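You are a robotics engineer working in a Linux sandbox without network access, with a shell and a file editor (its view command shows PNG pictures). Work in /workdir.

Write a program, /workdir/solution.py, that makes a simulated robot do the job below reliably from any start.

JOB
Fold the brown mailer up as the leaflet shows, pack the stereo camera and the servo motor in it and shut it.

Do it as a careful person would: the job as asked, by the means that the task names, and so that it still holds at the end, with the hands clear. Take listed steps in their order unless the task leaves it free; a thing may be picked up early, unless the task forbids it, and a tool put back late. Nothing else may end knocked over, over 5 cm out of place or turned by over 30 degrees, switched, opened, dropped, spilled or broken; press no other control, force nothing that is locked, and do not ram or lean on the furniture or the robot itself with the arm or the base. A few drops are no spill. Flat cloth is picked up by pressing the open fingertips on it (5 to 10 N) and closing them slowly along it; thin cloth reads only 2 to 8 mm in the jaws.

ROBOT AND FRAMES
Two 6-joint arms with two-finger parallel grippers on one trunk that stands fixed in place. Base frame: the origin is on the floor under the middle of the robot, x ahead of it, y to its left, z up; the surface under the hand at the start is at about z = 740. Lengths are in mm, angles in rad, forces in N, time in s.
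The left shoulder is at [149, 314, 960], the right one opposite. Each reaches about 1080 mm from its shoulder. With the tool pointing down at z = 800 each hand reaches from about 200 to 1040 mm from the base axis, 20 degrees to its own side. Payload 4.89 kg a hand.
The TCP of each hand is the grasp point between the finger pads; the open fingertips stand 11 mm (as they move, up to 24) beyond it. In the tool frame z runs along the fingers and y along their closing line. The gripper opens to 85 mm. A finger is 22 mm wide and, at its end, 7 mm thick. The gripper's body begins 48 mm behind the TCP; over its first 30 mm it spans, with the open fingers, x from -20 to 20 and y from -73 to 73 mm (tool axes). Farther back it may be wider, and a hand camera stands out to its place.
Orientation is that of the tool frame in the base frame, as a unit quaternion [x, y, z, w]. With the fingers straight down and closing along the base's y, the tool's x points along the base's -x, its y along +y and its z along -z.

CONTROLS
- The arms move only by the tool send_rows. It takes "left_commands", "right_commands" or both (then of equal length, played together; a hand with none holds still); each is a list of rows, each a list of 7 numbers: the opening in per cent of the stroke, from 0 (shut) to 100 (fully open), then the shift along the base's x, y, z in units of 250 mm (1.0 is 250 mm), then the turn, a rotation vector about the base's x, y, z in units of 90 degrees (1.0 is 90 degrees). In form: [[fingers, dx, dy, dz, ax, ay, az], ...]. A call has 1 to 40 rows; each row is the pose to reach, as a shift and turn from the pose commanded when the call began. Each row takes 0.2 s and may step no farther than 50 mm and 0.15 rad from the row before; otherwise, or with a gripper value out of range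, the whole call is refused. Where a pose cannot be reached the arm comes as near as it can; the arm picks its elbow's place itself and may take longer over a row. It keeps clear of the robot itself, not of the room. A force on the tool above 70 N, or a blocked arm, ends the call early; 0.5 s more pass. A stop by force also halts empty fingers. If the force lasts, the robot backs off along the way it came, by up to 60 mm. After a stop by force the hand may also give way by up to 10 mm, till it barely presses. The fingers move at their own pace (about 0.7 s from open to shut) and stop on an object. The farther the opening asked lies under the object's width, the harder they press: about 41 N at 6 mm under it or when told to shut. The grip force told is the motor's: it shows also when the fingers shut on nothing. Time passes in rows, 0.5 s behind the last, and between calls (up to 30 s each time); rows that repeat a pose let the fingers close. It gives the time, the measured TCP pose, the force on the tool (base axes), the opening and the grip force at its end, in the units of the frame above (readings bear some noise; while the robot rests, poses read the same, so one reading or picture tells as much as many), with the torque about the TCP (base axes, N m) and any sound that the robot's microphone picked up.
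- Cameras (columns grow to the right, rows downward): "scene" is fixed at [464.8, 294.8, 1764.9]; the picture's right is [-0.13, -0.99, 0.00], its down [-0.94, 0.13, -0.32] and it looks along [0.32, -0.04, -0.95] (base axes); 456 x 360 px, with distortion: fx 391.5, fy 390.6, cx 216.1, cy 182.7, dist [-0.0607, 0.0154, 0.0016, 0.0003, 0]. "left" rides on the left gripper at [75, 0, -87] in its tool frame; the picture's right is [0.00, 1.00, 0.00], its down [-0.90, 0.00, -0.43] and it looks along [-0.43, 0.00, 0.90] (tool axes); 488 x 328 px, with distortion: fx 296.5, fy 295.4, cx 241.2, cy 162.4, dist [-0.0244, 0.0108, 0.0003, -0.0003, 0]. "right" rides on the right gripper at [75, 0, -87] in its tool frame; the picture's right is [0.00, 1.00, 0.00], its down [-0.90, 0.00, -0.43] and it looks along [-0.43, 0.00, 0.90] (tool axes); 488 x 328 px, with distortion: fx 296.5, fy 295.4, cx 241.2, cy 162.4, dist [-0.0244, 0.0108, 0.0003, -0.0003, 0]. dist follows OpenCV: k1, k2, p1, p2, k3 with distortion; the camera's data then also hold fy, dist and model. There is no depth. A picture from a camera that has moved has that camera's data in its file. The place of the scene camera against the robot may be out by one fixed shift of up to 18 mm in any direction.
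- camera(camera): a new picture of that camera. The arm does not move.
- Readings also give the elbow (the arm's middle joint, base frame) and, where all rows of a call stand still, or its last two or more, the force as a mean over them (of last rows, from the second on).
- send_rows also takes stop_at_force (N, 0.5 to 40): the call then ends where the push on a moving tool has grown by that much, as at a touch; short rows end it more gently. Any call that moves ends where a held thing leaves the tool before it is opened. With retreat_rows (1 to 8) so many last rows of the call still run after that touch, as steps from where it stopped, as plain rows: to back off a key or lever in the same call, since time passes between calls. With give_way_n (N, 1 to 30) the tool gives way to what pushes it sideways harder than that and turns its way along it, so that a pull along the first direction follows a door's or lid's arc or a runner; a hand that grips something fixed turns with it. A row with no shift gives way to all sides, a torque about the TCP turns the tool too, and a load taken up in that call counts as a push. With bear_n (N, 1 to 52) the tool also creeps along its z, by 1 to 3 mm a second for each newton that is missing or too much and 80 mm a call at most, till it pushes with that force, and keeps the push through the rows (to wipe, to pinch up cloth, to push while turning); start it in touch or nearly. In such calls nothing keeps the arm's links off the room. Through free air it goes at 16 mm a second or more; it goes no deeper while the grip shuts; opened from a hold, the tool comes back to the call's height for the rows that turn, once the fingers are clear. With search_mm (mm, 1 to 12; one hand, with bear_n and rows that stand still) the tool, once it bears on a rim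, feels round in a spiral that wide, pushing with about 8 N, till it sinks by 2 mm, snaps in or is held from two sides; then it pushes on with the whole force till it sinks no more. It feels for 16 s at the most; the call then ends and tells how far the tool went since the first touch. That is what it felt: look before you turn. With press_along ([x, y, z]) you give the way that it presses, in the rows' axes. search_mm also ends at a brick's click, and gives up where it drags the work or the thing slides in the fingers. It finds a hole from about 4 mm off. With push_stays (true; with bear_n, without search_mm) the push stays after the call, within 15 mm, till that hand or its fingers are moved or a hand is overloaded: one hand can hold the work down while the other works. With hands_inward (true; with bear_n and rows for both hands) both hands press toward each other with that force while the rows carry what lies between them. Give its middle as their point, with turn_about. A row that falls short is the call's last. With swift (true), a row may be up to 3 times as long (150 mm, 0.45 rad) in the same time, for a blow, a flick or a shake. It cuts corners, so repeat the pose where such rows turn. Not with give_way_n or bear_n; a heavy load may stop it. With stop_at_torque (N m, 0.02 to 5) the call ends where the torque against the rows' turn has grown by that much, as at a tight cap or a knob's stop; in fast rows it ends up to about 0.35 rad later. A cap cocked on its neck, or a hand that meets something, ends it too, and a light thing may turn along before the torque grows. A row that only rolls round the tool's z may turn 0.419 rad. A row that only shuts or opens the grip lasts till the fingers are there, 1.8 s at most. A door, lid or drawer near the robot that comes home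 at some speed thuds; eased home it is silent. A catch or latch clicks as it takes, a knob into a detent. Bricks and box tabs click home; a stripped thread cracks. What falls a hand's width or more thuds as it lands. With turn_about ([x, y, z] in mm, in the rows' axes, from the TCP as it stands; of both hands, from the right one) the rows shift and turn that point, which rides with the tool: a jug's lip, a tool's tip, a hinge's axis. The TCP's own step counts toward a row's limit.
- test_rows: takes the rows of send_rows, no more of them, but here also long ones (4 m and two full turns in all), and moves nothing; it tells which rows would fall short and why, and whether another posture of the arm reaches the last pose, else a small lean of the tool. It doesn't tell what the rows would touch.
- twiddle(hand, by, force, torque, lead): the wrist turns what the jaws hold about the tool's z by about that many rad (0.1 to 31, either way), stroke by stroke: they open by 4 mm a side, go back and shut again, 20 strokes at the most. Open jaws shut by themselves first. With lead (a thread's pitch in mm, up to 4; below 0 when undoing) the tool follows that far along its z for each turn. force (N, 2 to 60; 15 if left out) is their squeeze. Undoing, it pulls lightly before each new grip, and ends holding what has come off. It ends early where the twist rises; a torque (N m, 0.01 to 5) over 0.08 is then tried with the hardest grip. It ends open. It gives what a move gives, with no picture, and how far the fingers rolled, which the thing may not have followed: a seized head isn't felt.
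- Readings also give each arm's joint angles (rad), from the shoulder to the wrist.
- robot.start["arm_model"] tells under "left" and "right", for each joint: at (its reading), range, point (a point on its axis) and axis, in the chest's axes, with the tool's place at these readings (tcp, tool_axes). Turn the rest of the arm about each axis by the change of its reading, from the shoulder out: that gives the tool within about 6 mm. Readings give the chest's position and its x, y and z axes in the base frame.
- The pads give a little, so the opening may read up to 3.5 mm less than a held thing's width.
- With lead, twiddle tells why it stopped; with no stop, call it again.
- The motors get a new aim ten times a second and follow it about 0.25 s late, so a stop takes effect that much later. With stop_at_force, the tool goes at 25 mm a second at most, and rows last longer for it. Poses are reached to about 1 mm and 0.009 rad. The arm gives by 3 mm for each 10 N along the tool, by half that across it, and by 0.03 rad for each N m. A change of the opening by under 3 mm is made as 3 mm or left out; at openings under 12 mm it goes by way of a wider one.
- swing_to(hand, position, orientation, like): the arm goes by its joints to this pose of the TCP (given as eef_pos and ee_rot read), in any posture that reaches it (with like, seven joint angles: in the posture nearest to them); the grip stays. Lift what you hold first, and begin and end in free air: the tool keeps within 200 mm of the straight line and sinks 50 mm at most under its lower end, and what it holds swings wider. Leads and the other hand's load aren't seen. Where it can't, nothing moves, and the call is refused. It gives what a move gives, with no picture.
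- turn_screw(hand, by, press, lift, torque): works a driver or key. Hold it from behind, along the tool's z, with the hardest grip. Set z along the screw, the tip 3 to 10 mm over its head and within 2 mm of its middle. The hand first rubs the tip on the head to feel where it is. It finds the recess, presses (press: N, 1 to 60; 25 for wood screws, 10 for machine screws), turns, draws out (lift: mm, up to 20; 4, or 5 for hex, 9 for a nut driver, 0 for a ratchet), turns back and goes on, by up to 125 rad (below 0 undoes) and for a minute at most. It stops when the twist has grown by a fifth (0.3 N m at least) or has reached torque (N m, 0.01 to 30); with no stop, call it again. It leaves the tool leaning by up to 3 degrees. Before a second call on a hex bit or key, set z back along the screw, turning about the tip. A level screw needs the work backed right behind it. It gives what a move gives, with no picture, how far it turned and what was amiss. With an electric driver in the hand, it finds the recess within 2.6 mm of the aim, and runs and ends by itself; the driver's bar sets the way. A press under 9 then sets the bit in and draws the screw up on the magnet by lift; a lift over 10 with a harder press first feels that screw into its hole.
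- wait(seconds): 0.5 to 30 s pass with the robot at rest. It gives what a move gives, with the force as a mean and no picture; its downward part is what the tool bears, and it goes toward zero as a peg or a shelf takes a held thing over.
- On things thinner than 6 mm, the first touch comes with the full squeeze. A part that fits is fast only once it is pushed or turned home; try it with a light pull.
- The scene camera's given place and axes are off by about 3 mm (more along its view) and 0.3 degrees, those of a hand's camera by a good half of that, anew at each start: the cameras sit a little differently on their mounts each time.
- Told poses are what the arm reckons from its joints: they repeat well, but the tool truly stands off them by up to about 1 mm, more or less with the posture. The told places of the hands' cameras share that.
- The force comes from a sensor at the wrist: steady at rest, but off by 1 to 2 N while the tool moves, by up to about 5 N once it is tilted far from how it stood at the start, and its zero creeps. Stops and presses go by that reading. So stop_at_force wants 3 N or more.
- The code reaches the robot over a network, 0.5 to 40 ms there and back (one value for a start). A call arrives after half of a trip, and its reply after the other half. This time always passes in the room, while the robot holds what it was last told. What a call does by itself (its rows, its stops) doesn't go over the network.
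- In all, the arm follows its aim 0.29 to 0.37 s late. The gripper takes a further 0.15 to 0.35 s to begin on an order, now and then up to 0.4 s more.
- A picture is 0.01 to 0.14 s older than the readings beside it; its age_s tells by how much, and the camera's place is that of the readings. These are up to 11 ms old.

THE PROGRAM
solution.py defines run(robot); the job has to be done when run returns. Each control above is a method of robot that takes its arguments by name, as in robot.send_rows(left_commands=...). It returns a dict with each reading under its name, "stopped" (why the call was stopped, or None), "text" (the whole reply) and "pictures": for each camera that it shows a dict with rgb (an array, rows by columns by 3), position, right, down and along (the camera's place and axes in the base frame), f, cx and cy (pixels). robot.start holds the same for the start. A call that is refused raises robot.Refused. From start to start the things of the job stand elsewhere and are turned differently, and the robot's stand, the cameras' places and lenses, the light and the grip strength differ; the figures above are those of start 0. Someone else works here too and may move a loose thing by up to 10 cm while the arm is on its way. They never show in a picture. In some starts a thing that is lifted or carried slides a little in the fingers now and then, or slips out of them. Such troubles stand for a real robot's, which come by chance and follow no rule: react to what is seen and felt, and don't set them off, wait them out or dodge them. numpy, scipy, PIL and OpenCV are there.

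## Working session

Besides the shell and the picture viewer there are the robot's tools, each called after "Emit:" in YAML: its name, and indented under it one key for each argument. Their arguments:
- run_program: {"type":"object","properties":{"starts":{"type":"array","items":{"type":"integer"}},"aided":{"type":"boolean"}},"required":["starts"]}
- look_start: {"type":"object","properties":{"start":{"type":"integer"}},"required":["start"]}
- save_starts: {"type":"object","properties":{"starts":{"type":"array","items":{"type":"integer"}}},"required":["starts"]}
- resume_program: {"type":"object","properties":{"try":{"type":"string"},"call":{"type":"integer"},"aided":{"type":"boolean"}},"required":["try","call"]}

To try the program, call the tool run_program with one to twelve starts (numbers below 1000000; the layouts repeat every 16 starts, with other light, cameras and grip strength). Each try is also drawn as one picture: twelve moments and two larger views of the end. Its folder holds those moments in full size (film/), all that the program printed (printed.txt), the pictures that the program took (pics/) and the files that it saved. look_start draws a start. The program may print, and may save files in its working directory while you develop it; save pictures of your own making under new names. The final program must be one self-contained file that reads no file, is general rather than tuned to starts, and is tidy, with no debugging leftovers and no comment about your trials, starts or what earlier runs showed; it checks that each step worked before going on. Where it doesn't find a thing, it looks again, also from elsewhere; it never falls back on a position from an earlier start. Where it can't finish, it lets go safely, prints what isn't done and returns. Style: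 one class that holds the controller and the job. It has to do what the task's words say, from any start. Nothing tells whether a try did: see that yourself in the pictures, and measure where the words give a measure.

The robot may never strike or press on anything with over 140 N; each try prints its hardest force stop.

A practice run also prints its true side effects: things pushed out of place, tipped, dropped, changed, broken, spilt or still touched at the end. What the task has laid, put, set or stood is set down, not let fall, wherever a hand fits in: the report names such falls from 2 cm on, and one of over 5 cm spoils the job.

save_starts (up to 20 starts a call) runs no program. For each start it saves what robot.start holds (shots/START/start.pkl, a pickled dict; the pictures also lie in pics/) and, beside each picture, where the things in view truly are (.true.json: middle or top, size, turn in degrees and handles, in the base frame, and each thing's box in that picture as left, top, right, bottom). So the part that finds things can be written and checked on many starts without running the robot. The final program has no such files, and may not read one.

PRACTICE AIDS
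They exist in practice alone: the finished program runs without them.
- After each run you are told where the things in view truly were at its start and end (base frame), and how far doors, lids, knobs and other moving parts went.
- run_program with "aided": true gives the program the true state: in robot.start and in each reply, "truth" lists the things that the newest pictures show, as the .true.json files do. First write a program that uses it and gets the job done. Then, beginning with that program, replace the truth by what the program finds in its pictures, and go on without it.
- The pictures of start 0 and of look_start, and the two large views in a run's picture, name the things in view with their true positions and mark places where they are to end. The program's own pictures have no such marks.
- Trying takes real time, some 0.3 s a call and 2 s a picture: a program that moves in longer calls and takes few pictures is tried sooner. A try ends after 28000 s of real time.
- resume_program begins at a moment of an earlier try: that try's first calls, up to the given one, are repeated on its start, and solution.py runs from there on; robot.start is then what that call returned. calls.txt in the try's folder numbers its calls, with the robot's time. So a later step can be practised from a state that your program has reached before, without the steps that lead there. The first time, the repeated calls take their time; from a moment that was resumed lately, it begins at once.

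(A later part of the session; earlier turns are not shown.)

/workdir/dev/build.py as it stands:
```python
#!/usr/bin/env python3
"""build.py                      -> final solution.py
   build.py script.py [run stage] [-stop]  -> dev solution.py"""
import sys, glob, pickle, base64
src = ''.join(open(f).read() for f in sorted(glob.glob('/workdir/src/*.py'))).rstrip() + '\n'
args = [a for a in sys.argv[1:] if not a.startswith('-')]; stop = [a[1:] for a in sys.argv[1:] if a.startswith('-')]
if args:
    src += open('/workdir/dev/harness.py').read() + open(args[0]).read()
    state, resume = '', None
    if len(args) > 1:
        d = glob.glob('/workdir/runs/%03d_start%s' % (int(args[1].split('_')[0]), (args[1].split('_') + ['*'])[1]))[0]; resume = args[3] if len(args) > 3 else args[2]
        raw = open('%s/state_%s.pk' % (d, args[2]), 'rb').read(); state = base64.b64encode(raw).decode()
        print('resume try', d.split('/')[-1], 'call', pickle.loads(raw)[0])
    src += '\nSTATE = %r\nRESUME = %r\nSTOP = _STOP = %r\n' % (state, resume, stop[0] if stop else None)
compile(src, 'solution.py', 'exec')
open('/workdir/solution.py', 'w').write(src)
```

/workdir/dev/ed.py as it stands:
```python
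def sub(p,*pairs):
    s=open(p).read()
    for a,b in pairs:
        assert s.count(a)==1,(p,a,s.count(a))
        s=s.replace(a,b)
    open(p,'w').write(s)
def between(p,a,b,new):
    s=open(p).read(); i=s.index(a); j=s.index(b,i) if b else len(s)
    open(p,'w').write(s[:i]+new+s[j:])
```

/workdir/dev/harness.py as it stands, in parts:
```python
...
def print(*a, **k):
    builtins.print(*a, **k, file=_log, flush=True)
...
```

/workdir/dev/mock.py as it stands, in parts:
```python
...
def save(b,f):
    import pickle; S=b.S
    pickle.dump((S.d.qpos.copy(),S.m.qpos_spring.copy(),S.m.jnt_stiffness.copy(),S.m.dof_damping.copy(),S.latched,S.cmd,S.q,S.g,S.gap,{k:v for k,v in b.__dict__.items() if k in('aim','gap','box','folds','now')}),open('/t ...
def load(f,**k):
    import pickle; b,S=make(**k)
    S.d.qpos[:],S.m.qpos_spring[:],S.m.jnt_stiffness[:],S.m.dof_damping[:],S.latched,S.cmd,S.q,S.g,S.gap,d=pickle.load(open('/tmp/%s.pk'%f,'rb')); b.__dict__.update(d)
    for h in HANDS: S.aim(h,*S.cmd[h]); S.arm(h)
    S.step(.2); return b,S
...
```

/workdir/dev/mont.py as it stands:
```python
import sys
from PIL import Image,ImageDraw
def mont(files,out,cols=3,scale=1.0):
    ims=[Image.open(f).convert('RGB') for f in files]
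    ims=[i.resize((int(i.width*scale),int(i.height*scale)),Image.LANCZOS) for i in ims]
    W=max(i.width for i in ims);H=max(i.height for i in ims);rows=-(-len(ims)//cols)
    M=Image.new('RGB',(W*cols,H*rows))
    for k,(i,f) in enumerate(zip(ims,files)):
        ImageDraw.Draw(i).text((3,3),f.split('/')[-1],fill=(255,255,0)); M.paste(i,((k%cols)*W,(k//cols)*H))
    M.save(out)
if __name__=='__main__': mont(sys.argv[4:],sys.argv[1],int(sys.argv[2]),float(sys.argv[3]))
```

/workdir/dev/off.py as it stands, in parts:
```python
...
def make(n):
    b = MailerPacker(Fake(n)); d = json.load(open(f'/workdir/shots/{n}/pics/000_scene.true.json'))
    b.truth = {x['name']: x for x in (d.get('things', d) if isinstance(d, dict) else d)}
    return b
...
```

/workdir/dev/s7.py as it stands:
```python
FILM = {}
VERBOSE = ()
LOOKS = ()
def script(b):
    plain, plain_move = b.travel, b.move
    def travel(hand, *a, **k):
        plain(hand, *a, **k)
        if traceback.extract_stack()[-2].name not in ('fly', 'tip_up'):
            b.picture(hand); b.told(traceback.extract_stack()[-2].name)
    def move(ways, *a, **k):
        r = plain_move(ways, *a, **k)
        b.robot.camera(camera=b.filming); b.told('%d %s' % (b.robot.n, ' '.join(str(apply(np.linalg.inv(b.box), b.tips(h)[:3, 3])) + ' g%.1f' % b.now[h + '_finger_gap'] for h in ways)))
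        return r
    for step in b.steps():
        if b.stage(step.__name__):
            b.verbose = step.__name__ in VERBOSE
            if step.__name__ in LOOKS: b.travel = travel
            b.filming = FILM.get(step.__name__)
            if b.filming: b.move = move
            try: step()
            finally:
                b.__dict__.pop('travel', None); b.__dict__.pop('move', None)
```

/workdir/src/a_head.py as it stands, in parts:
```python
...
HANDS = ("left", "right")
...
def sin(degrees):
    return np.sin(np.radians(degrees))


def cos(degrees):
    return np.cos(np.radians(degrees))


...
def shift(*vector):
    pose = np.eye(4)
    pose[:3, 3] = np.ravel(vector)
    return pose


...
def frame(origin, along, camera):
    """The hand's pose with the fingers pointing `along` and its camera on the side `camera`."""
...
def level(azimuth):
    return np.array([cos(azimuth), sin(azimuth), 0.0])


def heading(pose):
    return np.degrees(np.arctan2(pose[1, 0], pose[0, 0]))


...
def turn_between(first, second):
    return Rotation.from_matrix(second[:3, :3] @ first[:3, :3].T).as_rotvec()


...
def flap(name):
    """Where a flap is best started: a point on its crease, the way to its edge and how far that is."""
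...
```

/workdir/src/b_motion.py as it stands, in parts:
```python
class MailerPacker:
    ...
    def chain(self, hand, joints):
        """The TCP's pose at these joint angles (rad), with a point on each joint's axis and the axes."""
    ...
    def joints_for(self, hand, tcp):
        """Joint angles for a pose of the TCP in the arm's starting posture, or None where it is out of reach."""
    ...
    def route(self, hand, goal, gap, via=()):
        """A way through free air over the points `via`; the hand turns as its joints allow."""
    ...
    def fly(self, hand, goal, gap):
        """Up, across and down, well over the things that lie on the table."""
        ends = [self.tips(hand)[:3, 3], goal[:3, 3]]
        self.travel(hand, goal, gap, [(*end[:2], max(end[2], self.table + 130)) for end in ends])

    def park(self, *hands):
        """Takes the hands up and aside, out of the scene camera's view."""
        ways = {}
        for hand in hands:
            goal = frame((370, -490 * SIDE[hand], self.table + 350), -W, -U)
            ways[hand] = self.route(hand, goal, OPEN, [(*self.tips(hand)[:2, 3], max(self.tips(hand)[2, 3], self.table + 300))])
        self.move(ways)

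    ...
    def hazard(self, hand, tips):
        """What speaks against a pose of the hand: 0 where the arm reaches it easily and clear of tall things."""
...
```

View /workdir/runs/076_start6006/film.png

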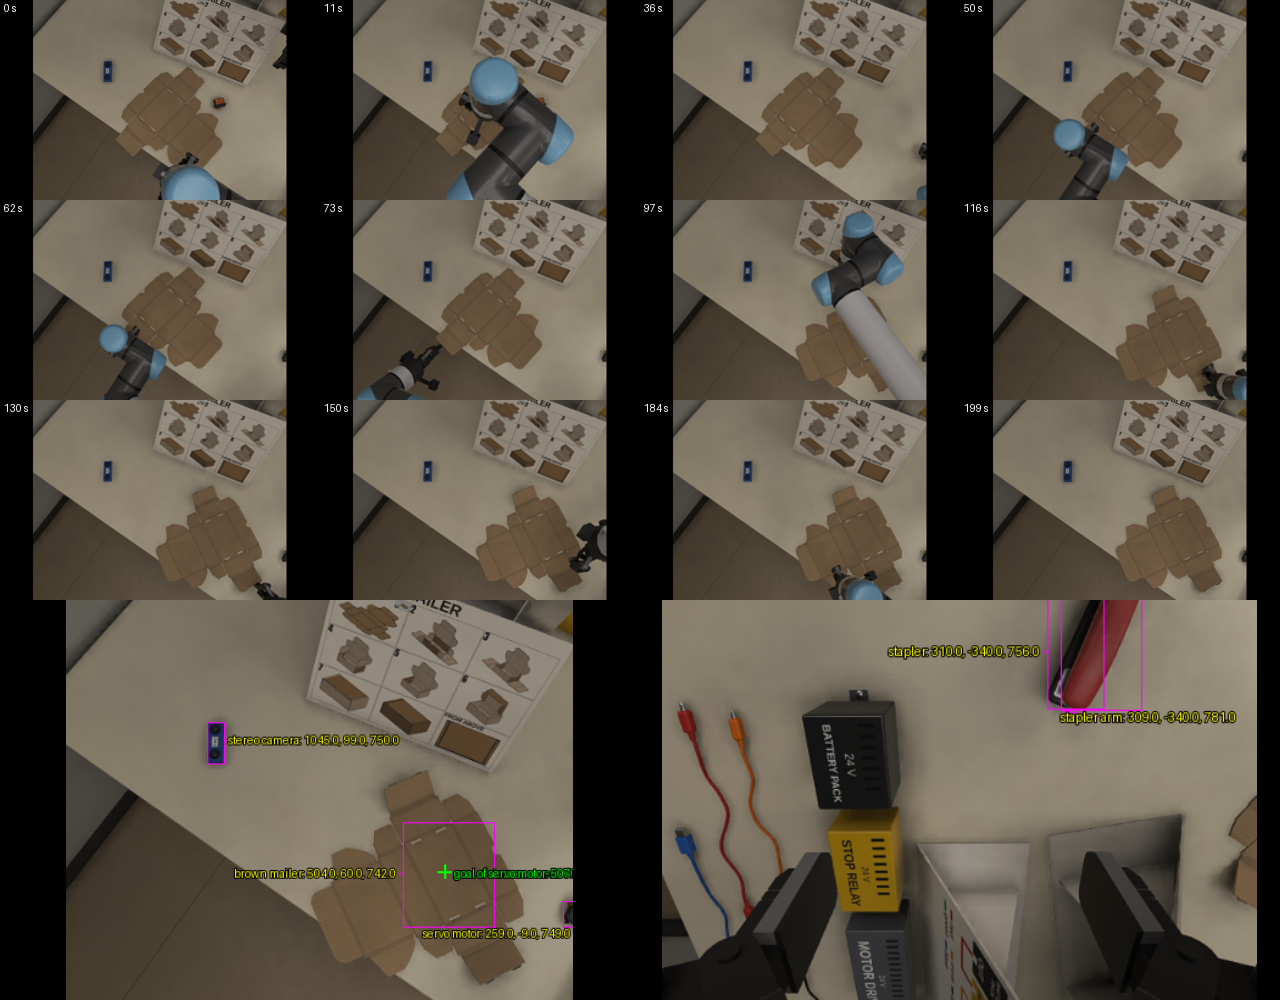

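```bash
cd /workdir; cp solution.py dev/final_076.py; cat runs/076_start6006/calls.txt | sed -n 18,92p | awk '{printf "%s:%s:%s  ", $1,$2,substr($4,1,4)}'; echo; ls runs/076_start6006/pics | grep png | tr '\n' ' '
```

```text
18:39.6:send  19:41.1:send  20:42.1:send  21:50.0:send  22:50.0:came  23:51.9:send  24:54.4:send  25:56.2:send  26:57.6:send  27:62.2:send  28:67.8:send  29:70.6:send  30:73.5:send  31:74.5:wait  32:75.3:send  33:75.3:came  34:78.6:send  35:80.7:send  36:81.5:send  37:83.3:send  38:91.9:send  39:93.8:send  40:96.2:send  41:97.2:send  42:101.8:send  43:101.9:came  44:106.7:send  45:106.7:came  46:108.6:send  47:111.0:send  48:115.9:send  49:122.1:send  50:124.9:send  51:130.2:send  52:130.2:came  53:131.3:send  54:132.8:send  55:133.6:send  56:135.6:send  57:136.4:send  58:140.1:send  59:141.1:wait  60:142.5:send  61:142.5:came  62:147.1:send  63:147.1:came  64:150.0:send  65:150.0:came  66:154.6:send  67:154.6:came  68:157.5:send  69:157.5:came  70:161.9:send  71:161.9:came  72:164.6:send  73:164.6:came  74:169.1:send  75:169.1:came  76:171.8:send  77:171.8:came  78:176.4:send  79:176.4:came  80:179.4:send  81:179.4:came  82:183.9:send  83:183.9:came  84:186.6:send  85:186.6:came  86:191.3:send  87:191.3:came  88:194.1:send  89:194.1:came  90:198.5:send  
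000_left.png 000_right.png 000_scene.png 002_scene.png 004_left.png 007_left.png 009_left.png 012_left.png 028_left.png 043_left.png 056_left.png 059_left.png 069_left.png 079_left.png 081_left.png 084_left.png 086_left.png 088_left.png 091_left.png 093_left.png 095_left.png 098_left.png 100_left.png 102_left.png 105_left.png 107_left.png 109_left.png 112_left.png 
```

```bash
cd /workdir; python3 dev/build.py dev/s7.py -fold_front_wall; python3 dev/mont.py pics/m.png 4 0.65 runs/076_start6006/pics/{056,059,069,079,081,084,088,093}_left.png
```

```text
(no output)
```

Emit:
run_program:
  starts: [6006]
  aided: true

```text
start 6006: the program ran to its end; ended at 119 s after 48 calls; force stops 0; side effects: none; picture: runs/077_start6006/film.png
truly, at the start (base frame, mm): brown mailer middle [767.0, 108.0, 741.0], turned 80.0 degrees; stereo camera middle [1045.0, 99.0, 750.0], turned 126.0 degrees; brown mailer inside top [763.0, 109.0, 743.0], turned 80.0 degrees; servo motor middle [586.0, -41.0, 749.0], turned 45.0 degrees; brown mailer right lid wing middle [620.0, 233.0, 741.0], turned to 0.0 degrees (shut 90.0, open 0.0); mailer leaflet middle [757.0, -225.0, 873.0], turned -169.0 degrees; brown mailer right back ear middle [705.0, 229.0, 741.0], turned to 0.0 degrees (shut 90.0, open 0.0); brown mailer lid middle [604.0, 136.0, 741.0], turned to -0.0 degrees (shut 90.0, open 0.0); brown mailer tuck flap middle [527.0, 149.0, 741.0], turned to -0.0 degrees (shut 90.0, open 0.0); brown mailer right inner wall middle [798.0, 288.0, 741.0], turned to -0.0 degrees (shut 90.0, open 0.0); brown mailer right wall top middle [793.0, 257.0, 741.0], turned to -0.0 degrees (shut 90.0, open 0.0); brown mailer right outer wall middle [787.0,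 224.0, 741.0], turned to -0.0 degrees (shut 90.0, open 0.0); brown mailer back wall middle [685.0, 122.0, 741.0], turned to -0.0 degrees (shut 90.0, open 0.0); brown mailer left lid wing middle [587.0, 39.0, 741.0], turned to 0.0 degrees (shut 90.0, open 0.0); brown mailer left inner wall middle [737.0, -73.0, 741.0], turned to 0.0 degrees (shut 90.0, open 0.0); brown mailer left back ear middle [668.0, 15.0, 741.0], turned to 0.0 degrees (shut 90.0, open 0.0)
truly, at the end (base frame, mm): brown mailer middle [503.0, 63.0, 742.0], turned -34.0 degrees; stereo camera middle [1045.0, 99.0, 750.0], turned 126.0 degrees; brown mailer inside top [505.0, 66.0, 743.0], turned -34.0 degrees; brown mailer left inner wall middle [352.0, 164.0, 751.0], turned to 20.6 degrees (shut 90.0, open 0.0); brown mailer left wall top middle [378.0, 147.0, 742.0], turned to -1.4 degrees (shut 90.0, open 0.0); brown mailer left outer wall middle [405.0, 129.0, 742.0], turned to -0.2 degrees (shut 90.0, open 0.0); brown mailer left front ear middle [367.0, 55.0, 742.0], turned to 0.2 degrees (shut 90.0, open 0.0); brown mailer left back ear middle [459.0, 192.0, 742.0], turned to 0.2 degrees (shut 90.0, open 0.0); brown mailer left lid wing middle [514.0, 256.0, 742.0], turned to 0.2 degrees (shut 90.0, open 0.0); brown mailer front wall middle [457.0, -6.0, 742.0], turned to 0.1 degrees (shut 90.0, open 0.0); brown mailer back wall middle [550.0, 132.0, 742.0], turned to -0.0 degrees (shut 90.0, open 0.0); brown mailer lid middle [595.0, 200.0, 742.0], turned to 0.1 degrees (shut 90.0, open 0.0); brown mailer right outer wall middle [601.0, -3.0, 742.0], turned to 0.4 degrees (shut 90.0, open 0.0); brown mailer right front ear middle [547.0, -66.0, 742.0], turned to 0.1 degrees (shut 90.0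, open 0.0); brown mailer right back ear middle [639.0, 71.0, 742.0], turned to 0.1 degrees (shut 90.0, open 0.0); brown mailer tuck flap middle [639.0, 265.0, 742.0], turned to -0.0 degrees (shut 90.0, open 0.0)
truly, parts that move: brown mailer right lid wing turns from 90 (shut) to 0 (open) degrees: 0 at the start, 0 to 0 on the way, 0 at the end; brown mailer right back ear turns from 90 (shut) to 0 (open) degrees: 0 at the start, 0 to 0.1 on the way, 0.1 at the end; brown mailer lid turns from 90 (shut) to 0 (open) degrees: -0 at the start, -0 to 0.1 on the way, 0.1 at the end; brown mailer tuck flap turns from 90 (shut) to 0 (open) degrees: -0 at the start, -0 to -0 on the way, -0 at the end; brown mailer right inner wall turns from 90 (shut) to 0 (open) degrees: -0 at the start, -0 to 68.2 on the way, 38 at the end; brown mailer right wall top turns from 90 (shut) to 0 (open) degrees: -0 at the start, -1 to 6.7 on the way, 1.1 at the end; brown mailer right outer wall turns from 90 (shut) to 0 (open) degrees: -0 at the start, -0.2 to 0.6 on the way, 0.4 at the end; brown mailer back wall turns from 90 (shut) to 0 (open) degrees: -0 at the start, -0.2 to -0 on the way, -0 at the end
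```

View /workdir/pics/m.png

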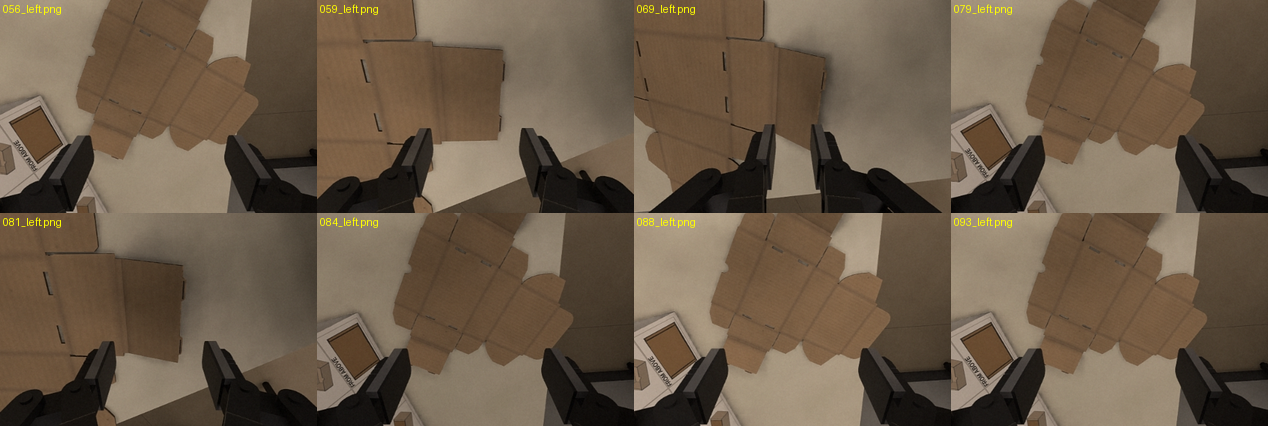

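```bash
cd /workdir; cut -c1-250 runs/077_start6006/log.txt | tail -22
```

```text
== survey call 0 t 0
  spot4 0.81 moved [ 75. 105.  81.] err [-1.6 -8.4  1. ]
  fit4 script s 0.73/173 moved [-5.2 -0.4 -1.3] err [-6.8 -8.8 -0.3]  |
  fit8 survey l 0.91/372 moved [6.8 8.2 0.5] err [ 0.1 -0.6  0.3]  | [-1.  -1.2  0.5  0.1 -0.1  0. ]
  fit8 script s 0.89/212 moved [ 0.   0.  -0.1] err [ 0.1 -0.6  0.2]  | [ 3.1  8.8 11.4 -0.  -0.  -0. ]
  item8 stere l None [1045.0, 99.0, 750.0]
  item8 stere s [-1.  -0.4 -0.5] [1045.0, 99.0, 750.0]
  item8 servo l [ 0.1 -0.1  0. ] [586.0, -41.0, 749.0]
  item8 servo s [ 0.1 -0.1  0. ] [586.0, -41.0, 749.0]
== clear_work_spot call 8 t 16
  item10 servo l [ 0.6 -0.1  0. ] [586.0, -41.0, 749.0]
== bring_blank call 20 t 43
  handle 203 right inner 1.0 1.0 21 spot [435.  20.]
  fit22 tip_up l 0.50/23 moved [1.6 0.6 0. ] err [ 1.7 -0.   0.2]  |
  fit29 started l 0.85/110 moved [ 2.  -0.5  0.1] err [0.3 0.9 0.3]  |
  fit39 find_mailer l 0.82/151 moved [-10.1   1.5  -0.5] err [-0.5  0.5  0. ]  |
  handle 75 left inner -1.0 -1.0 31 spot [435.  20.]
  fit41 tip_up l 0.82/41 moved [-0.9 -0.8 -0. ] err [-1.4 -0.3  0. ]  |
FAILED RuntimeError("the left hand can't reach its place") call 46 bring_blank:739/scoop:832/travel:302/route:289
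  T fail li20 | d [-0.   0.6] -0 z742 tilt0 
```

```bash
cd /workdir; python3 - <<'E'
exec(open('/workdir/dev/off.py').read())
d='/workdir/runs/077_start6006'
n,state,truth=pickle.load(open(d+'/state_bring_blank.pk','rb'))
b=MailerPacker.__new__(MailerPacker); b.__dict__.update(state)
lk=pickle.load(open(d+'/look_041.pk','rb')); b.box=lk['box']; b.folds=lk['folds']
print(b.box[:2,3],heading(b.box)); print(np.array(b.arms['left']['point'])+b.now['chest position']); print(np.array(b.arms['left']['range']))
name='left inner'; crease,out,length=flap(name)
up, inward = cos(43) * out + sin(43) * W, cos(43) * W - sin(43) * out
def jaws(ahead, height, gap, fold=19, camera=-V):
    edge = crease + length * (cos(fold) * out + sin(fold) * W)
    return b.box @ frame(edge - ahead * out + height * W - 11 * up + (gap / 2 - 1.5) * inward, -up, camera)
def holding(fold, reach, side=-1):
    up = cos(fold) * out + sin(fold) * W
    return b.box@frame(crease + reach * up, -up, side * V)
for t,p in (('j-25,60',jaws(-25,60,24)),('j-25,0',jaws(-25,0,24)),('j0,14',jaws(0,14,0)),('h+45',holding(43,length+45)),('h-25',holding(43,length-25)),('h59',holding(59,length-11)),('h75',holding(75,length-11))):
    j=b.joints_for('left',p@shift(-18*W))
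    print(t,p[:3,3],j,b.hazard('left',p), None if j is None else b.chain('left',j)[1][3:].ravel())
E
```

```text
[503.9  62.7] -33.98145445368167
[[  60.1  420.   960. ]
 [  65.1  282.1  960. ]
 [  65.1  282.1  960. ]
 [ 119.4  415.1 1380.9]
 [ 504.7  429.1 1309.9]
 [ 509.3  302.2 1309.9]
 [ 609.4  305.8 1210.1]]
[[-3.   3. ]
 [-1.7  2. ]
 [ 0.   0. ]
 [ 0.   2.9]
 [-1.2  4.8]
 [-3.   3. ]
 [-3.1  3.1]]
j-25,60 [323.3 184.3 820.2] [-0.   2.   3.1  5.8  1.1  1.1] 42.138046160660195 [ 84.1 414.1 932.2  90.  287.3 932.2 226.3 249.9 929.4]
j-25,0 [323.3 184.3 760.2] [-0.   1.8  2.9  5.4  1.1  1.1] 42.044187226670005 [ 84.3 414.1 872.3  90.  287.2 872.3 226.4 249.8 869.4]
j0,14 [337.3 174.9 765.5] [0.  1.5 2.9 5.1 1.2 1.2] 25.574494940283728 [110.8 411.  875.3 105.8 284.1 875.4 240.3 240.4 874.6]
h+45 [314.3 190.4 811.1] [-0.1  2.7  3.1  6.5  1.1  1. ] 52.705869070284194 [ 64.3 413.5 925.3  79.5 287.4 925.3 217.3 255.8 920.2]
h-25 [356.7 161.8 763.3] [0.1 1.2 2.9 4.8 1.2 1.2] 2.223345319721659 [143.  402.8 871.7 127.6 276.8 871.7 260.  227.1 872.7]
h59 [356.5 162.  780.9] [0.2 0.4 2.8 3.8 1.4 1.3] 0.0 [191.  380.9 954.6 160.9 257.5 954.6 288.2 208.1 918.1]
h75 [366.3 155.4 785.9] [0.3 0.2 2.6 3.  1.5 1.3] 0.0 [ 259.8  344.5 1011.7  218.8  224.3 1011.7  331.9  178.5  940.2]
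```

```bash
cd /workdir; cat > dev/s10.py <<'E'
def script(b):
    rnd = np.random.default_rng(1); out = []
    b.park(*HANDS)
    b.fly('left', frame((480, 150, 900), -W, -U), 30)
    while len(out) < 420:
        az, lean, side = rnd.uniform(0, 360), rnd.choice([15, 31, 47, 47, 55]), rnd.choice([-1, 1])
        p = (rnd.uniform(220, 560), rnd.uniform(-150, 450), rnd.choice([765, 765, 815]))
        goal = frame(p, -(sin(lean) * level(az) + cos(lean) * W), side * level(az + 90))
        j = b.joints_for('left', goal @ shift(-18 * W))
        if j is None or abs(j[5]) > 2.9: continue
        pts = b.chain('left', j)[1]
        if np.linalg.norm((pts[5] - pts[0])[:2]) > 420 and pts[5][0] > 260: continue
        way = b.route('left', goal, 30); way = way[::-1][::max(1, -(-len(way) // 12))][::-1]
        a = b.aim['left']
        rows = [[35.0] + (((q @ shift(-18 * W))[:3, 3] - a[:3, 3]) / 250).tolist() + (turn_between(a, q) / (np.pi / 2)).tolist() for q, g in way]
        try: t = b.robot._r.test_rows(left_commands=rows)['text']
        except Exception as e: t = 'REFUSED %r' % e
        out.append((goal, j, pts, len(rows), t))
    pickle.dump(out, open('reach.pk', 'wb'))
E
python3 dev/build.py dev/s10.py
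```

```text
(no output)
```

Emit:
run_program:
  starts: [6006]
  aided: true

```text
start 6006: the program ran to its end; ended at 8 s after 61 calls; force stops 0; side effects: none; picture: runs/078_start6006/film.png
truly, at the start (base frame, mm): brown mailer middle [767.0, 108.0, 741.0], turned 80.0 degrees; stereo camera middle [1045.0, 99.0, 750.0], turned 126.0 degrees; brown mailer inside top [763.0, 109.0, 743.0], turned 80.0 degrees; servo motor middle [586.0, -41.0, 749.0], turned 45.0 degrees; brown mailer right lid wing middle [620.0, 233.0, 741.0], turned to 0.0 degrees (shut 90.0, open 0.0); mailer leaflet middle [757.0, -225.0, 873.0], turned -169.0 degrees; brown mailer right back ear middle [705.0, 229.0, 741.0], turned to 0.0 degrees (shut 90.0, open 0.0); brown mailer lid middle [604.0, 136.0, 741.0], turned to -0.0 degrees (shut 90.0, open 0.0); brown mailer tuck flap middle [527.0, 149.0, 741.0], turned to -0.0 degrees (shut 90.0, open 0.0); brown mailer right inner wall middle [798.0, 288.0, 741.0], turned to -0.0 degrees (shut 90.0, open 0.0); brown mailer right wall top middle [793.0, 257.0, 741.0], turned to -0.0 degrees (shut 90.0, open 0.0); brown mailer right outer wall middle [787.0, 224.0, 741.0], turned to -0.0 degrees (shut 90.0, open 0.0); brown mailer back wall middle [685.0, 122.0, 741.0], turned to -0.0 degrees (shut 90.0, open 0.0); brown mailer left lid wing middle [587.0, 39.0, 741.0], turned to 0.0 degrees (shut 90.0, open 0.0); brown mailer left inner wall middle [737.0, -73.0, 741.0], turned to 0.0 degrees (shut 90.0, open 0.0); brown mailer left back ear middle [668.0, 15.0, 741.0], turned to 0.0 degrees (shut 90.0, open 0.0)
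truly, at the end (base frame, mm): brown mailer middle [767.0, 108.0, 741.0], turned 80.0 degrees; stereo camera middle [1045.0, 99.0, 750.0], turned 126.0 degrees; brown mailer inside top [763.0, 109.0, 743.0], turned 80.0 degrees; servo motor middle [586.0, -41.0, 749.0], turned 45.0 degrees; brown mailer tuck flap middle [527.0, 149.0, 741.0], turned to -0.0 degrees (shut 90.0, open 0.0); brown mailer lid middle [604.0, 136.0, 741.0], turned to -0.0 degrees (shut 90.0, open 0.0); brown mailer left lid wing middle [587.0, 39.0, 741.0], turned to 0.0 degrees (shut 90.0, open 0.0); brown mailer right lid wing middle [620.0, 233.0, 741.0], turned to 0.0 degrees (shut 90.0, open 0.0); brown mailer back wall middle [685.0, 122.0, 741.0], turned to -0.0 degrees (shut 90.0, open 0.0); brown mailer left back ear middle [668.0, 15.0, 741.0], turned to 0.0 degrees (shut 90.0, open 0.0); brown mailer right back ear middle [705.0, 229.0, 741.0], turned to 0.0 degrees (shut 90.0, open 0.0); stapler arm middle [309.0, -340.0, 781.0], turned to -0.0 degrees (shut 0.0, open 9.0); brown mailer left outer wall middle [748.0, -8.0, 741.0], turned to -0.0 degrees (shut 90.0, open 0.0); brown mailer right outer wall middle [787.0, 224.0, 741.0], turned to -0.0 degrees (shut 90.0, open 0.0); brown mailer left wall top middle [742.0, -41.0, 741.0], turned to 0.0 degrees (shut 90.0, open 0.0); brown mailer right wall top middle [793.0, 257.0, 741.0], turned to -0.0 degrees (shut 90.0, open 0.0)
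truly, parts that move: brown mailer right lid wing turns from 90 (shut) to 0 (open) degrees: 0 at the start, 0 to 0 on the way, 0 at the end; brown mailer right back ear turns from 90 (shut) to 0 (open) degrees: 0 at the start, 0 to 0 on the way, 0 at the end; brown mailer lid turns from 90 (shut) to 0 (open) degrees: -0 at the start, -0 to -0 on the way, -0 at the end; brown mailer tuck flap turns from 90 (shut) to 0 (open) degrees: -0 at the start, -0 to -0 on the way, -0 at the end; brown mailer right inner wall turns from 90 (shut) to 0 (open) degrees: -0 at the start, -0 to -0 on the way, -0 at the end; brown mailer right wall top turns from 90 (shut) to 0 (open) degrees: -0 at the start, -0 to -0 on the way, -0 at the end; brown mailer right outer wall turns from 90 (shut) to 0 (open) degrees: -0 at the start, -0 to -0 on the way, -0 at the end; brown mailer back wall turns from 90 (shut) to 0 (open) degrees: -0 at the start, -0 to -0 on the way, -0 at the end
```

```bash
cd /workdir; tail -3 runs/078_start6006/log.txt | cut -c1-300; python3 - <<'E'
exec(open('/workdir/dev/off.py').read())
import re,collections
R=pickle.load(open('/workdir/runs/078_start6006/reach.pk','rb'))
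print(len(R)); c=collections.Counter(re.sub(r'[-\d.]+','N',r[4])[:150] for r in R)
for k,v in c.most_common(12): print(v,k)
E
```

```text
FAILED RuntimeError("the left hand can't reach its place") call 2 route:289
  T fail  | d [ 67. 108.] 80 z741 tilt0 Traceback (most recent call last):
  File "<stdin>", line 3, in <module>
FileNotFoundError: [Errno 2] No such file or directory: '/workdir/runs/078_start6006/reach.pk'
```

```bash
cd /workdir; python3 - <<'E'
exec(open('/workdir/dev/ed.py').read())
sub('dev/s10.py',("        way = b.route('left', goal, 30); way","        try: way = b.route('left', goal, 30)\n        except RuntimeError: continue\n        way"))
E
python3 dev/build.py dev/s10.py
```

```text
(no output)
```

Emit:
run_program:
  starts: [7]
  aided: true

```text
start 7: the program ran to its end; ended at 13 s after 422 calls; force stops 0; side effects: none; picture: runs/079_start7/film.png
truly, at the start (base frame, mm): brown mailer middle [811.0, 359.0, 741.0], turned -130.0 degrees; stereo camera middle [986.0, 608.0, 750.0], turned 17.0 degrees; brown mailer inside top [814.0, 357.0, 743.0], turned -130.0 degrees; servo motor middle [560.0, 129.0, 749.0], turned -46.0 degrees; brown mailer right inner wall middle [693.0, 219.0, 741.0], turned to 0.0 degrees (shut 90.0, open 0.0); brown mailer right front ear middle [678.0, 329.0, 741.0], turned to -0.0 degrees (shut 90.0, open 0.0); brown mailer right wall top middle [714.0, 244.0, 741.0], turned to 0.0 degrees (shut 90.0, open 0.0); brown mailer front wall middle [747.0, 413.0, 741.0], turned to 0.0 degrees (shut 90.0, open 0.0); brown mailer right outer wall middle [735.0, 269.0, 741.0], turned to -0.0 degrees (shut 90.0, open 0.0); brown mailer right back ear middle [804.0, 223.0, 741.0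], turned to 0.0 degrees (shut 90.0, open 0.0); brown mailer left front ear middle [818.0, 495.0, 741.0], turned to -0.0 degrees (shut 90.0, open 0.0); brown mailer right lid wing middle [875.0, 177.0, 741.0], turned to 0.0 degrees (shut 90.0, open 0.0)
truly, at the end (base frame, mm): brown mailer middle [811.0, 359.0, 741.0], turned -130.0 degrees; stereo camera middle [986.0, 608.0, 750.0], turned 17.0 degrees; brown mailer inside top [814.0, 357.0, 743.0], turned -130.0 degrees; servo motor middle [560.0, 129.0, 749.0], turned -46.0 degrees; brown mailer right inner wall middle [693.0, 219.0, 741.0], turned to 0.0 degrees (shut 90.0, open 0.0); brown mailer right wall top middle [714.0, 244.0, 741.0], turned to 0.0 degrees (shut 90.0, open 0.0); brown mailer right front ear middle [678.0, 329.0, 741.0], turned to -0.0 degrees (shut 90.0, open 0.0); brown mailer right outer wall middle [735.0, 269.0, 741.0], turned to -0.0 degrees (shut 90.0, open 0.0); brown mailer right back ear middle [804.0, 223.0, 741.0], turned to 0.0 degrees (shut 90.0, open 0.0); brown mailer front wall middle [747.0, 413.0, 741.0], turned to 0.0 degrees (shut 90.0, open 0.0); brown mailer right lid wing middle [875.0, 177.0, 741.0], turned to 0.0 degrees (shut 90.0, open 0.0)
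truly, parts that move: brown mailer right inner wall turns from 90 (shut) to 0 (open) degrees: 0 at the start, 0 to 0 on the way, 0 at the end; brown mailer right front ear turns from 90 (shut) to 0 (open) degrees: -0 at the start, -0 to -0 on the way, -0 at the end; brown mailer right wall top turns from 90 (shut) to 0 (open) degrees: 0 at the start, 0 to 0 on the way, 0 at the end; brown mailer front wall turns from 90 (shut) to 0 (open) degrees: 0 at the start, 0 to 0 on the way, 0 at the end; brown mailer right outer wall turns from 90 (shut) to 0 (open) degrees: -0 at the start, -0 to -0 on the way, -0 at the end; brown mailer right back ear turns from 90 (shut) to 0 (open) degrees: 0 at the start, 0 to 0 on the way, 0 at the end; brown mailer left front ear turns from 90 (shut) to 0 (open) degrees: -0 at the start, -0 to -0 on the way, -0 at the end; brown mailer right lid wing turns from 90 (shut) to 0 (open) degrees: 0 at the start, 0 to 0 on the way, 0 at the end
```

```bash
cd /workdir; python3 - <<'E'
exec(open('/workdir/dev/off.py').read())
import re,collections
R=pickle.load(open('/workdir/runs/079_start7/reach.pk','rb'))
print(len(R)); c=collections.Counter(re.sub(r'-?[\d.]+','N',r[4])[:130] for r in R)
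for k,v in c.most_common(8): print(v,repr(k))
print(repr([r[4] for r in R if 'body' in r[4]][0][:700]))
E
```

```text
420
285 'every row is in reach'
49 "left hand would fall short: row N (row N: the arm would meet the robot's body; short by N mm and N rad; no clear posture reaches t"
16 "left hand would fall short: row N, N (row N: the arm would meet the robot's body; short by N mm and N rad; another posture of the "
13 "left hand would fall short: row N, N (row N: the arm would meet the robot's body; short by N mm and N rad; no clear posture reache"
11 "left hand would fall short: row N, N, N (row N: the arm would meet the robot's body; short by N mm and N rad; another posture of t"
10 "left hand would fall short: row N (row N: the arm would meet the robot's body; short by N mm and N rad; another posture of the arm"
8 "left hand would fall short: row N, N, N, N (row N: the arm would meet the robot's body; short by N mm and N rad; no clear posture "
7 "left hand would fall short: row N, N, N (row N: the arm would meet the robot's body; short by N mm and N rad; no clear posture rea"
"left hand would fall short: row 11 (row 11: the arm would meet the robot's body; short by 12.0 mm and 0.175 rad; no clear posture reaches the last pose from here; it does with the tool turned by [0.122, 0.227, 0.0] rad about the base axes)"
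```

```bash
cd /workdir; python3 - <<'E'
exec(open('/workdir/dev/off.py').read())
import re
R=pickle.load(open('/workdir/runs/079_start7/reach.pk','rb'))
b=make(7)
rows=[]
for g,j,p,n,t in R:
    m=re.search(r'short: row ([\d, ]+)',t); bad=bool(m) and n in [int(x) for x in re.findall(r'\d+',m[1])]
    rows.append((bad,bool(m),np.linalg.norm((p[5]-p[0])[:2]),np.linalg.norm((p[3]-p[0])[:2]),np.linalg.norm((p[4]-p[0])[:2]),*j,*p[3],*p[4],*p[5]))
A=np.array(rows,float)
names=['d5','d3','d4','j1','j2','j3','j4','j5','j6']
for k,nm in enumerate(names):
    x=A[:,2+k]; print(nm,'bad',np.percentile(x[A[:,0]>0],[0,5,50,95,100]).round(2).tolist(),'ok',np.percentile(x[A[:,1]==0],[0,5,50,95,100]).round(2).tolist())
im=np.full((520,1560,3),255,np.uint8)
for r in A:
    c=(255,0,0) if r[0] else (255,170,0) if r[1] else (0,140,0)
    for k,(x,y) in enumerate((((r[7]-1.6)*330,(r[8]-.5)*90),(r[14]+50,r[15]*.6+130),(r[3]*.9,r[7]*330-520))):
        cv2.circle(im,(int(x)+520*k,int(y)),3,c,-1)
Image.fromarray(im).save('/workdir/pics/m.png')
E
```

```text
d5 bad [141.72, 171.9, 263.18, 550.49, 693.93] ok [222.86, 279.21, 367.12, 458.18, 547.79]
d3 bad [6.96, 31.84, 121.67, 505.28, 691.71] ok [110.57, 154.85, 241.23, 391.47, 466.97]
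d4 bad [133.97, 137.55, 180.83, 522.68, 704.52] ok [173.55, 204.63, 275.83, 413.69, 485.74]
j1 bad [-2.29, -1.23, -0.16, 1.22, 1.36] ok [-1.07, -0.72, 0.14, 1.03, 1.27]
j2 bad [-3.5, -1.7, 0.35, 1.33, 2.21] ok [-0.46, -0.04, 0.3, 0.83, 1.03]
j3 bad [1.12, 1.8, 2.81, 3.04, 3.45] ok [1.93, 2.14, 2.52, 2.74, 2.79]
j4 bad [0.12, 1.51, 2.85, 4.96, 6.1] ok [1.61, 1.76, 2.54, 4.2, 4.58]
j5 bad [0.63, 0.78, 1.44, 2.37, 2.53] ok [0.61, 0.77, 1.61, 2.36, 2.53]
j6 bad [-2.9, -2.66, 0.1, 2.78, 2.9] ok [-2.89, -2.42, -0.13, 2.4, 2.87]
```

View /workdir/pics/m.png

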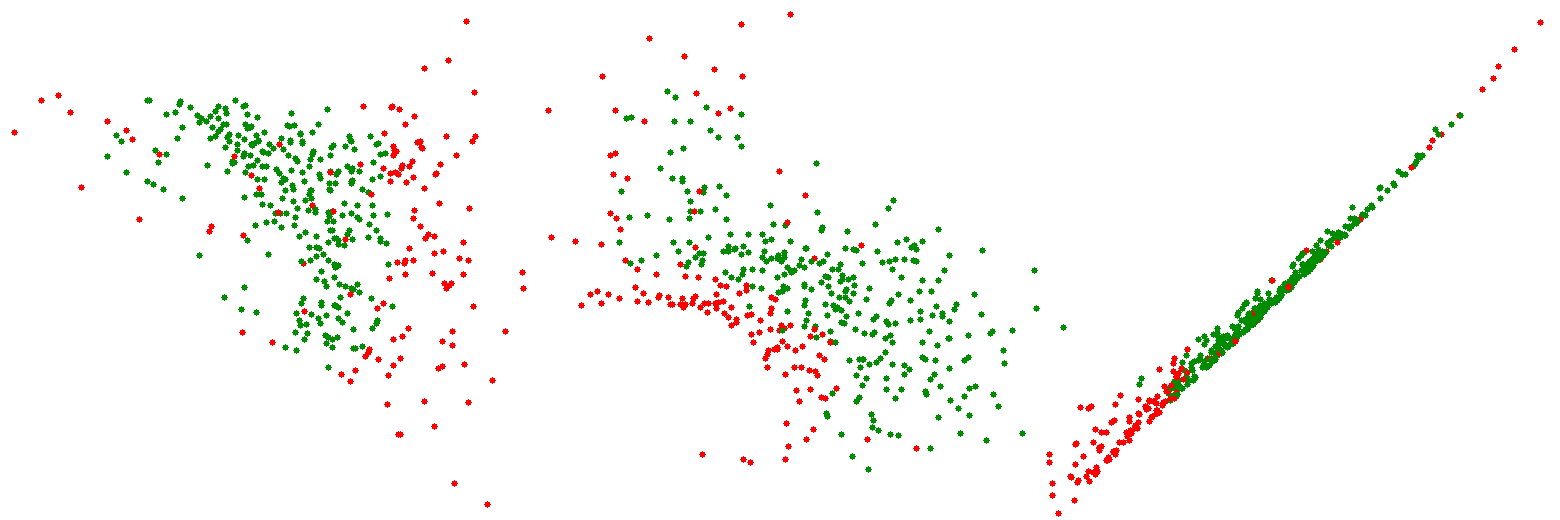

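```bash
cd /workdir; python3 - <<'E'
exec(open('/workdir/dev/off.py').read())
np.set_printoptions(precision=2)
import re
R=pickle.load(open('/workdir/runs/079_start7/reach.pk','rb'))
okx=[]
for g,j,p,n,t in R:
    m=re.search(r'short: row ([\d, ]+)',t); bad=bool(m)
    if bad and j[2]<2.76 and p[4][0]>110 and p[3][0]>110: print(j,p[4].round(),p[5].round(),re.findall(r'short by ([\d.]+)',t),re.findall(r': ([a-z][^;:]*);',t)[:1])
    if not bad: okx.append((min(p[3][0],p[4][0]),j[2]))
okx=np.array(okx); print((okx[:,0]<110).sum(),(okx[:,1]>2.76).sum(),len(okx))
E
```

```text
[ 0.68  0.21  2.67  2.52  2.49 -2.71] [125. 196. 998.] [232. 212. 907.] ['14.0'] ["the arm would meet the robot's body"]
[ 0.33  0.42  2.55  2.79  2.37 -2.89] [244. 215. 961.] [349. 255. 874.] ['11.0'] ["the arm would meet the robot's body"]
[1.18 0.99 1.12 1.24 2.05 1.2 ] [ 198. -271.  991.] [ 239. -251.  857.] ['43.0'] ['the arm would meet the other arm']
[ 1.22  0.87  1.34  1.6   2.16 -2.24] [ 156. -226. 1000.] [ 219. -238.  874.] ['10.0'] ['the arm would meet the other arm']
[1.1  0.81 1.42 1.46 1.9  1.25] [ 221. -193. 1012.] [ 252. -184.  874.] ['6.0'] ['the arm would meet the other arm']
[ 0.35  0.27  2.39  2.59  1.83 -2.9 ] [ 292.  192. 1022.] [389. 183. 920.] ['2.0'] ['joint 6 at its end (1 is at the shoulder)']
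[ 1.09  0.67  1.81  1.75  2.26 -2.18] [173. -89. 981.] [239. -79. 857.] ['6.0'] ['joint 6 at its end (1 is at the shoulder)']
[-1.14 -0.21  2.7   1.68  1.4  -1.41] [ 244.  499. 1065.] [258. 490. 924.] ['23.0'] ["the arm would meet the robot's body"]
[1.22 0.62 1.72 1.62 2.27 0.95] [ 114. -122. 1031.] [ 182. -122.  907.] ['8.0'] ['the arm would meet the other arm']
[ 0.15  0.97  2.75  4.49  1.28 -1.85] [176. 267. 872.] [309. 218. 874.] ['10.0'] ["the arm would meet the robot's body"]
[ 0.81  0.52  2.24  3.01  1.08 -2.65] [210.  70. 963.] [258. -48. 902.] ['7.0'] ['joint 6 at its end (1 is at the shoulder)']
[ 0.87  0.92  2.42  4.3   1.7  -1.48] [125. 136. 833.] [224.  39. 857.] ['23.0'] ["the arm would meet the robot's body"]
[ 1.06  0.56  1.98  1.95  2.18 -2.28] [160. -35. 998.] [228. -40. 874.] ['5.0'] ['joint 6 at its end (1 is at the shoulder)']
[0.05 1.09 2.68 4.62 2.08 1.97] [201. 279. 839.] [335. 321. 857.] ['28.0'] ["the arm would meet the robot's body"]
[-0.56  0.88  2.74  3.93  0.65 -2.77] [254. 383. 884.] [393. 375. 857.] ['4.0'] ["the arm would meet the robot's body"]
[ 1.16  0.75  1.51  1.63  2.35 -2.34] [ 172. -177. 1023.] [ 252. -185.  907.] ['7.0'] ['joint 6 at its end (1 is at the shoulder)']
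[ 1.15  0.57  1.93  1.85  2.12 -2.17] [ 127.  -60. 1003.] [186. -65. 874.] ['11.0'] ["the arm would meet the robot's body"]
[-0.94  0.29  2.6   2.41  0.87  2.46] [297. 516. 988.] [381. 522. 874.] ['10.0'] ["the arm would meet the robot's body"]
[ 1.08  0.48  2.    2.05  1.92 -2.21] [ 149.  -27. 1029.] [204. -57. 902.] ['7.0'] ['joint 6 at its end (1 is at the shoulder)']
[ 0.59  0.3   2.44  2.86  1.34 -2.68] [ 217.  155. 1005.] [296.  74. 920.] ['3.0'] ['joint 6 at its end (1 is at the shoulder)']
[1.15 0.58 1.78 1.56 2.17 1.08] [ 145. -100. 1036.] [200. -86. 907.] ['4.0'] ['the arm would meet the other arm']
[-0.28  0.93  2.71  4.46  1.65 -1.5 ] [245. 333. 869.] [378. 379. 874.] ['14.0'] ["the arm would meet the robot's body"]
[-0.76 -0.16  2.69  2.32  1.07  2.73] [ 266.  430. 1058.] [357. 450. 952.] ['9.0'] ["the arm would meet the robot's body"]
[0.59 0.91 2.72 4.38 1.2  1.19] [111. 224. 874.] [204. 118. 874.] ['10.0'] ["the arm would meet the robot's body"]
[-0.31  0.02  2.73  2.66  1.32  2.83] [ 253.  341. 1024.] [348. 345. 920.] ['7.0'] ["the arm would meet the robot's body"]
[ 0.93  0.91  2.33  4.2   1.51 -1.61] [129. 102. 832.] [208. -13. 857.] ['29.0'] ["the arm would meet the robot's body"]
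[-0.37  1.07  2.63  4.66  1.56 -1.58] [261. 354. 832.] [391. 403. 857.] ['22.0'] ["the arm would meet the robot's body"]
[ 0.67  0.42  2.31  2.24  2.26 -2.45] [236. 110. 989.] [316. 127. 874.] ['3.0'] ['joint 6 at its end (1 is at the shoulder)']
[-0.82  0.3   2.45  2.1   1.03  2.17] [ 346.  530. 1003.] [403. 515. 874.] ['13.0'] ["the arm would meet the robot's body"]
[ 0.02  1.11  2.66  4.73  1.53 -1.6 ] [206. 282. 832.] [345. 275. 857.] ['18.0'] ["the arm would meet the robot's body"]
18 5 285
```

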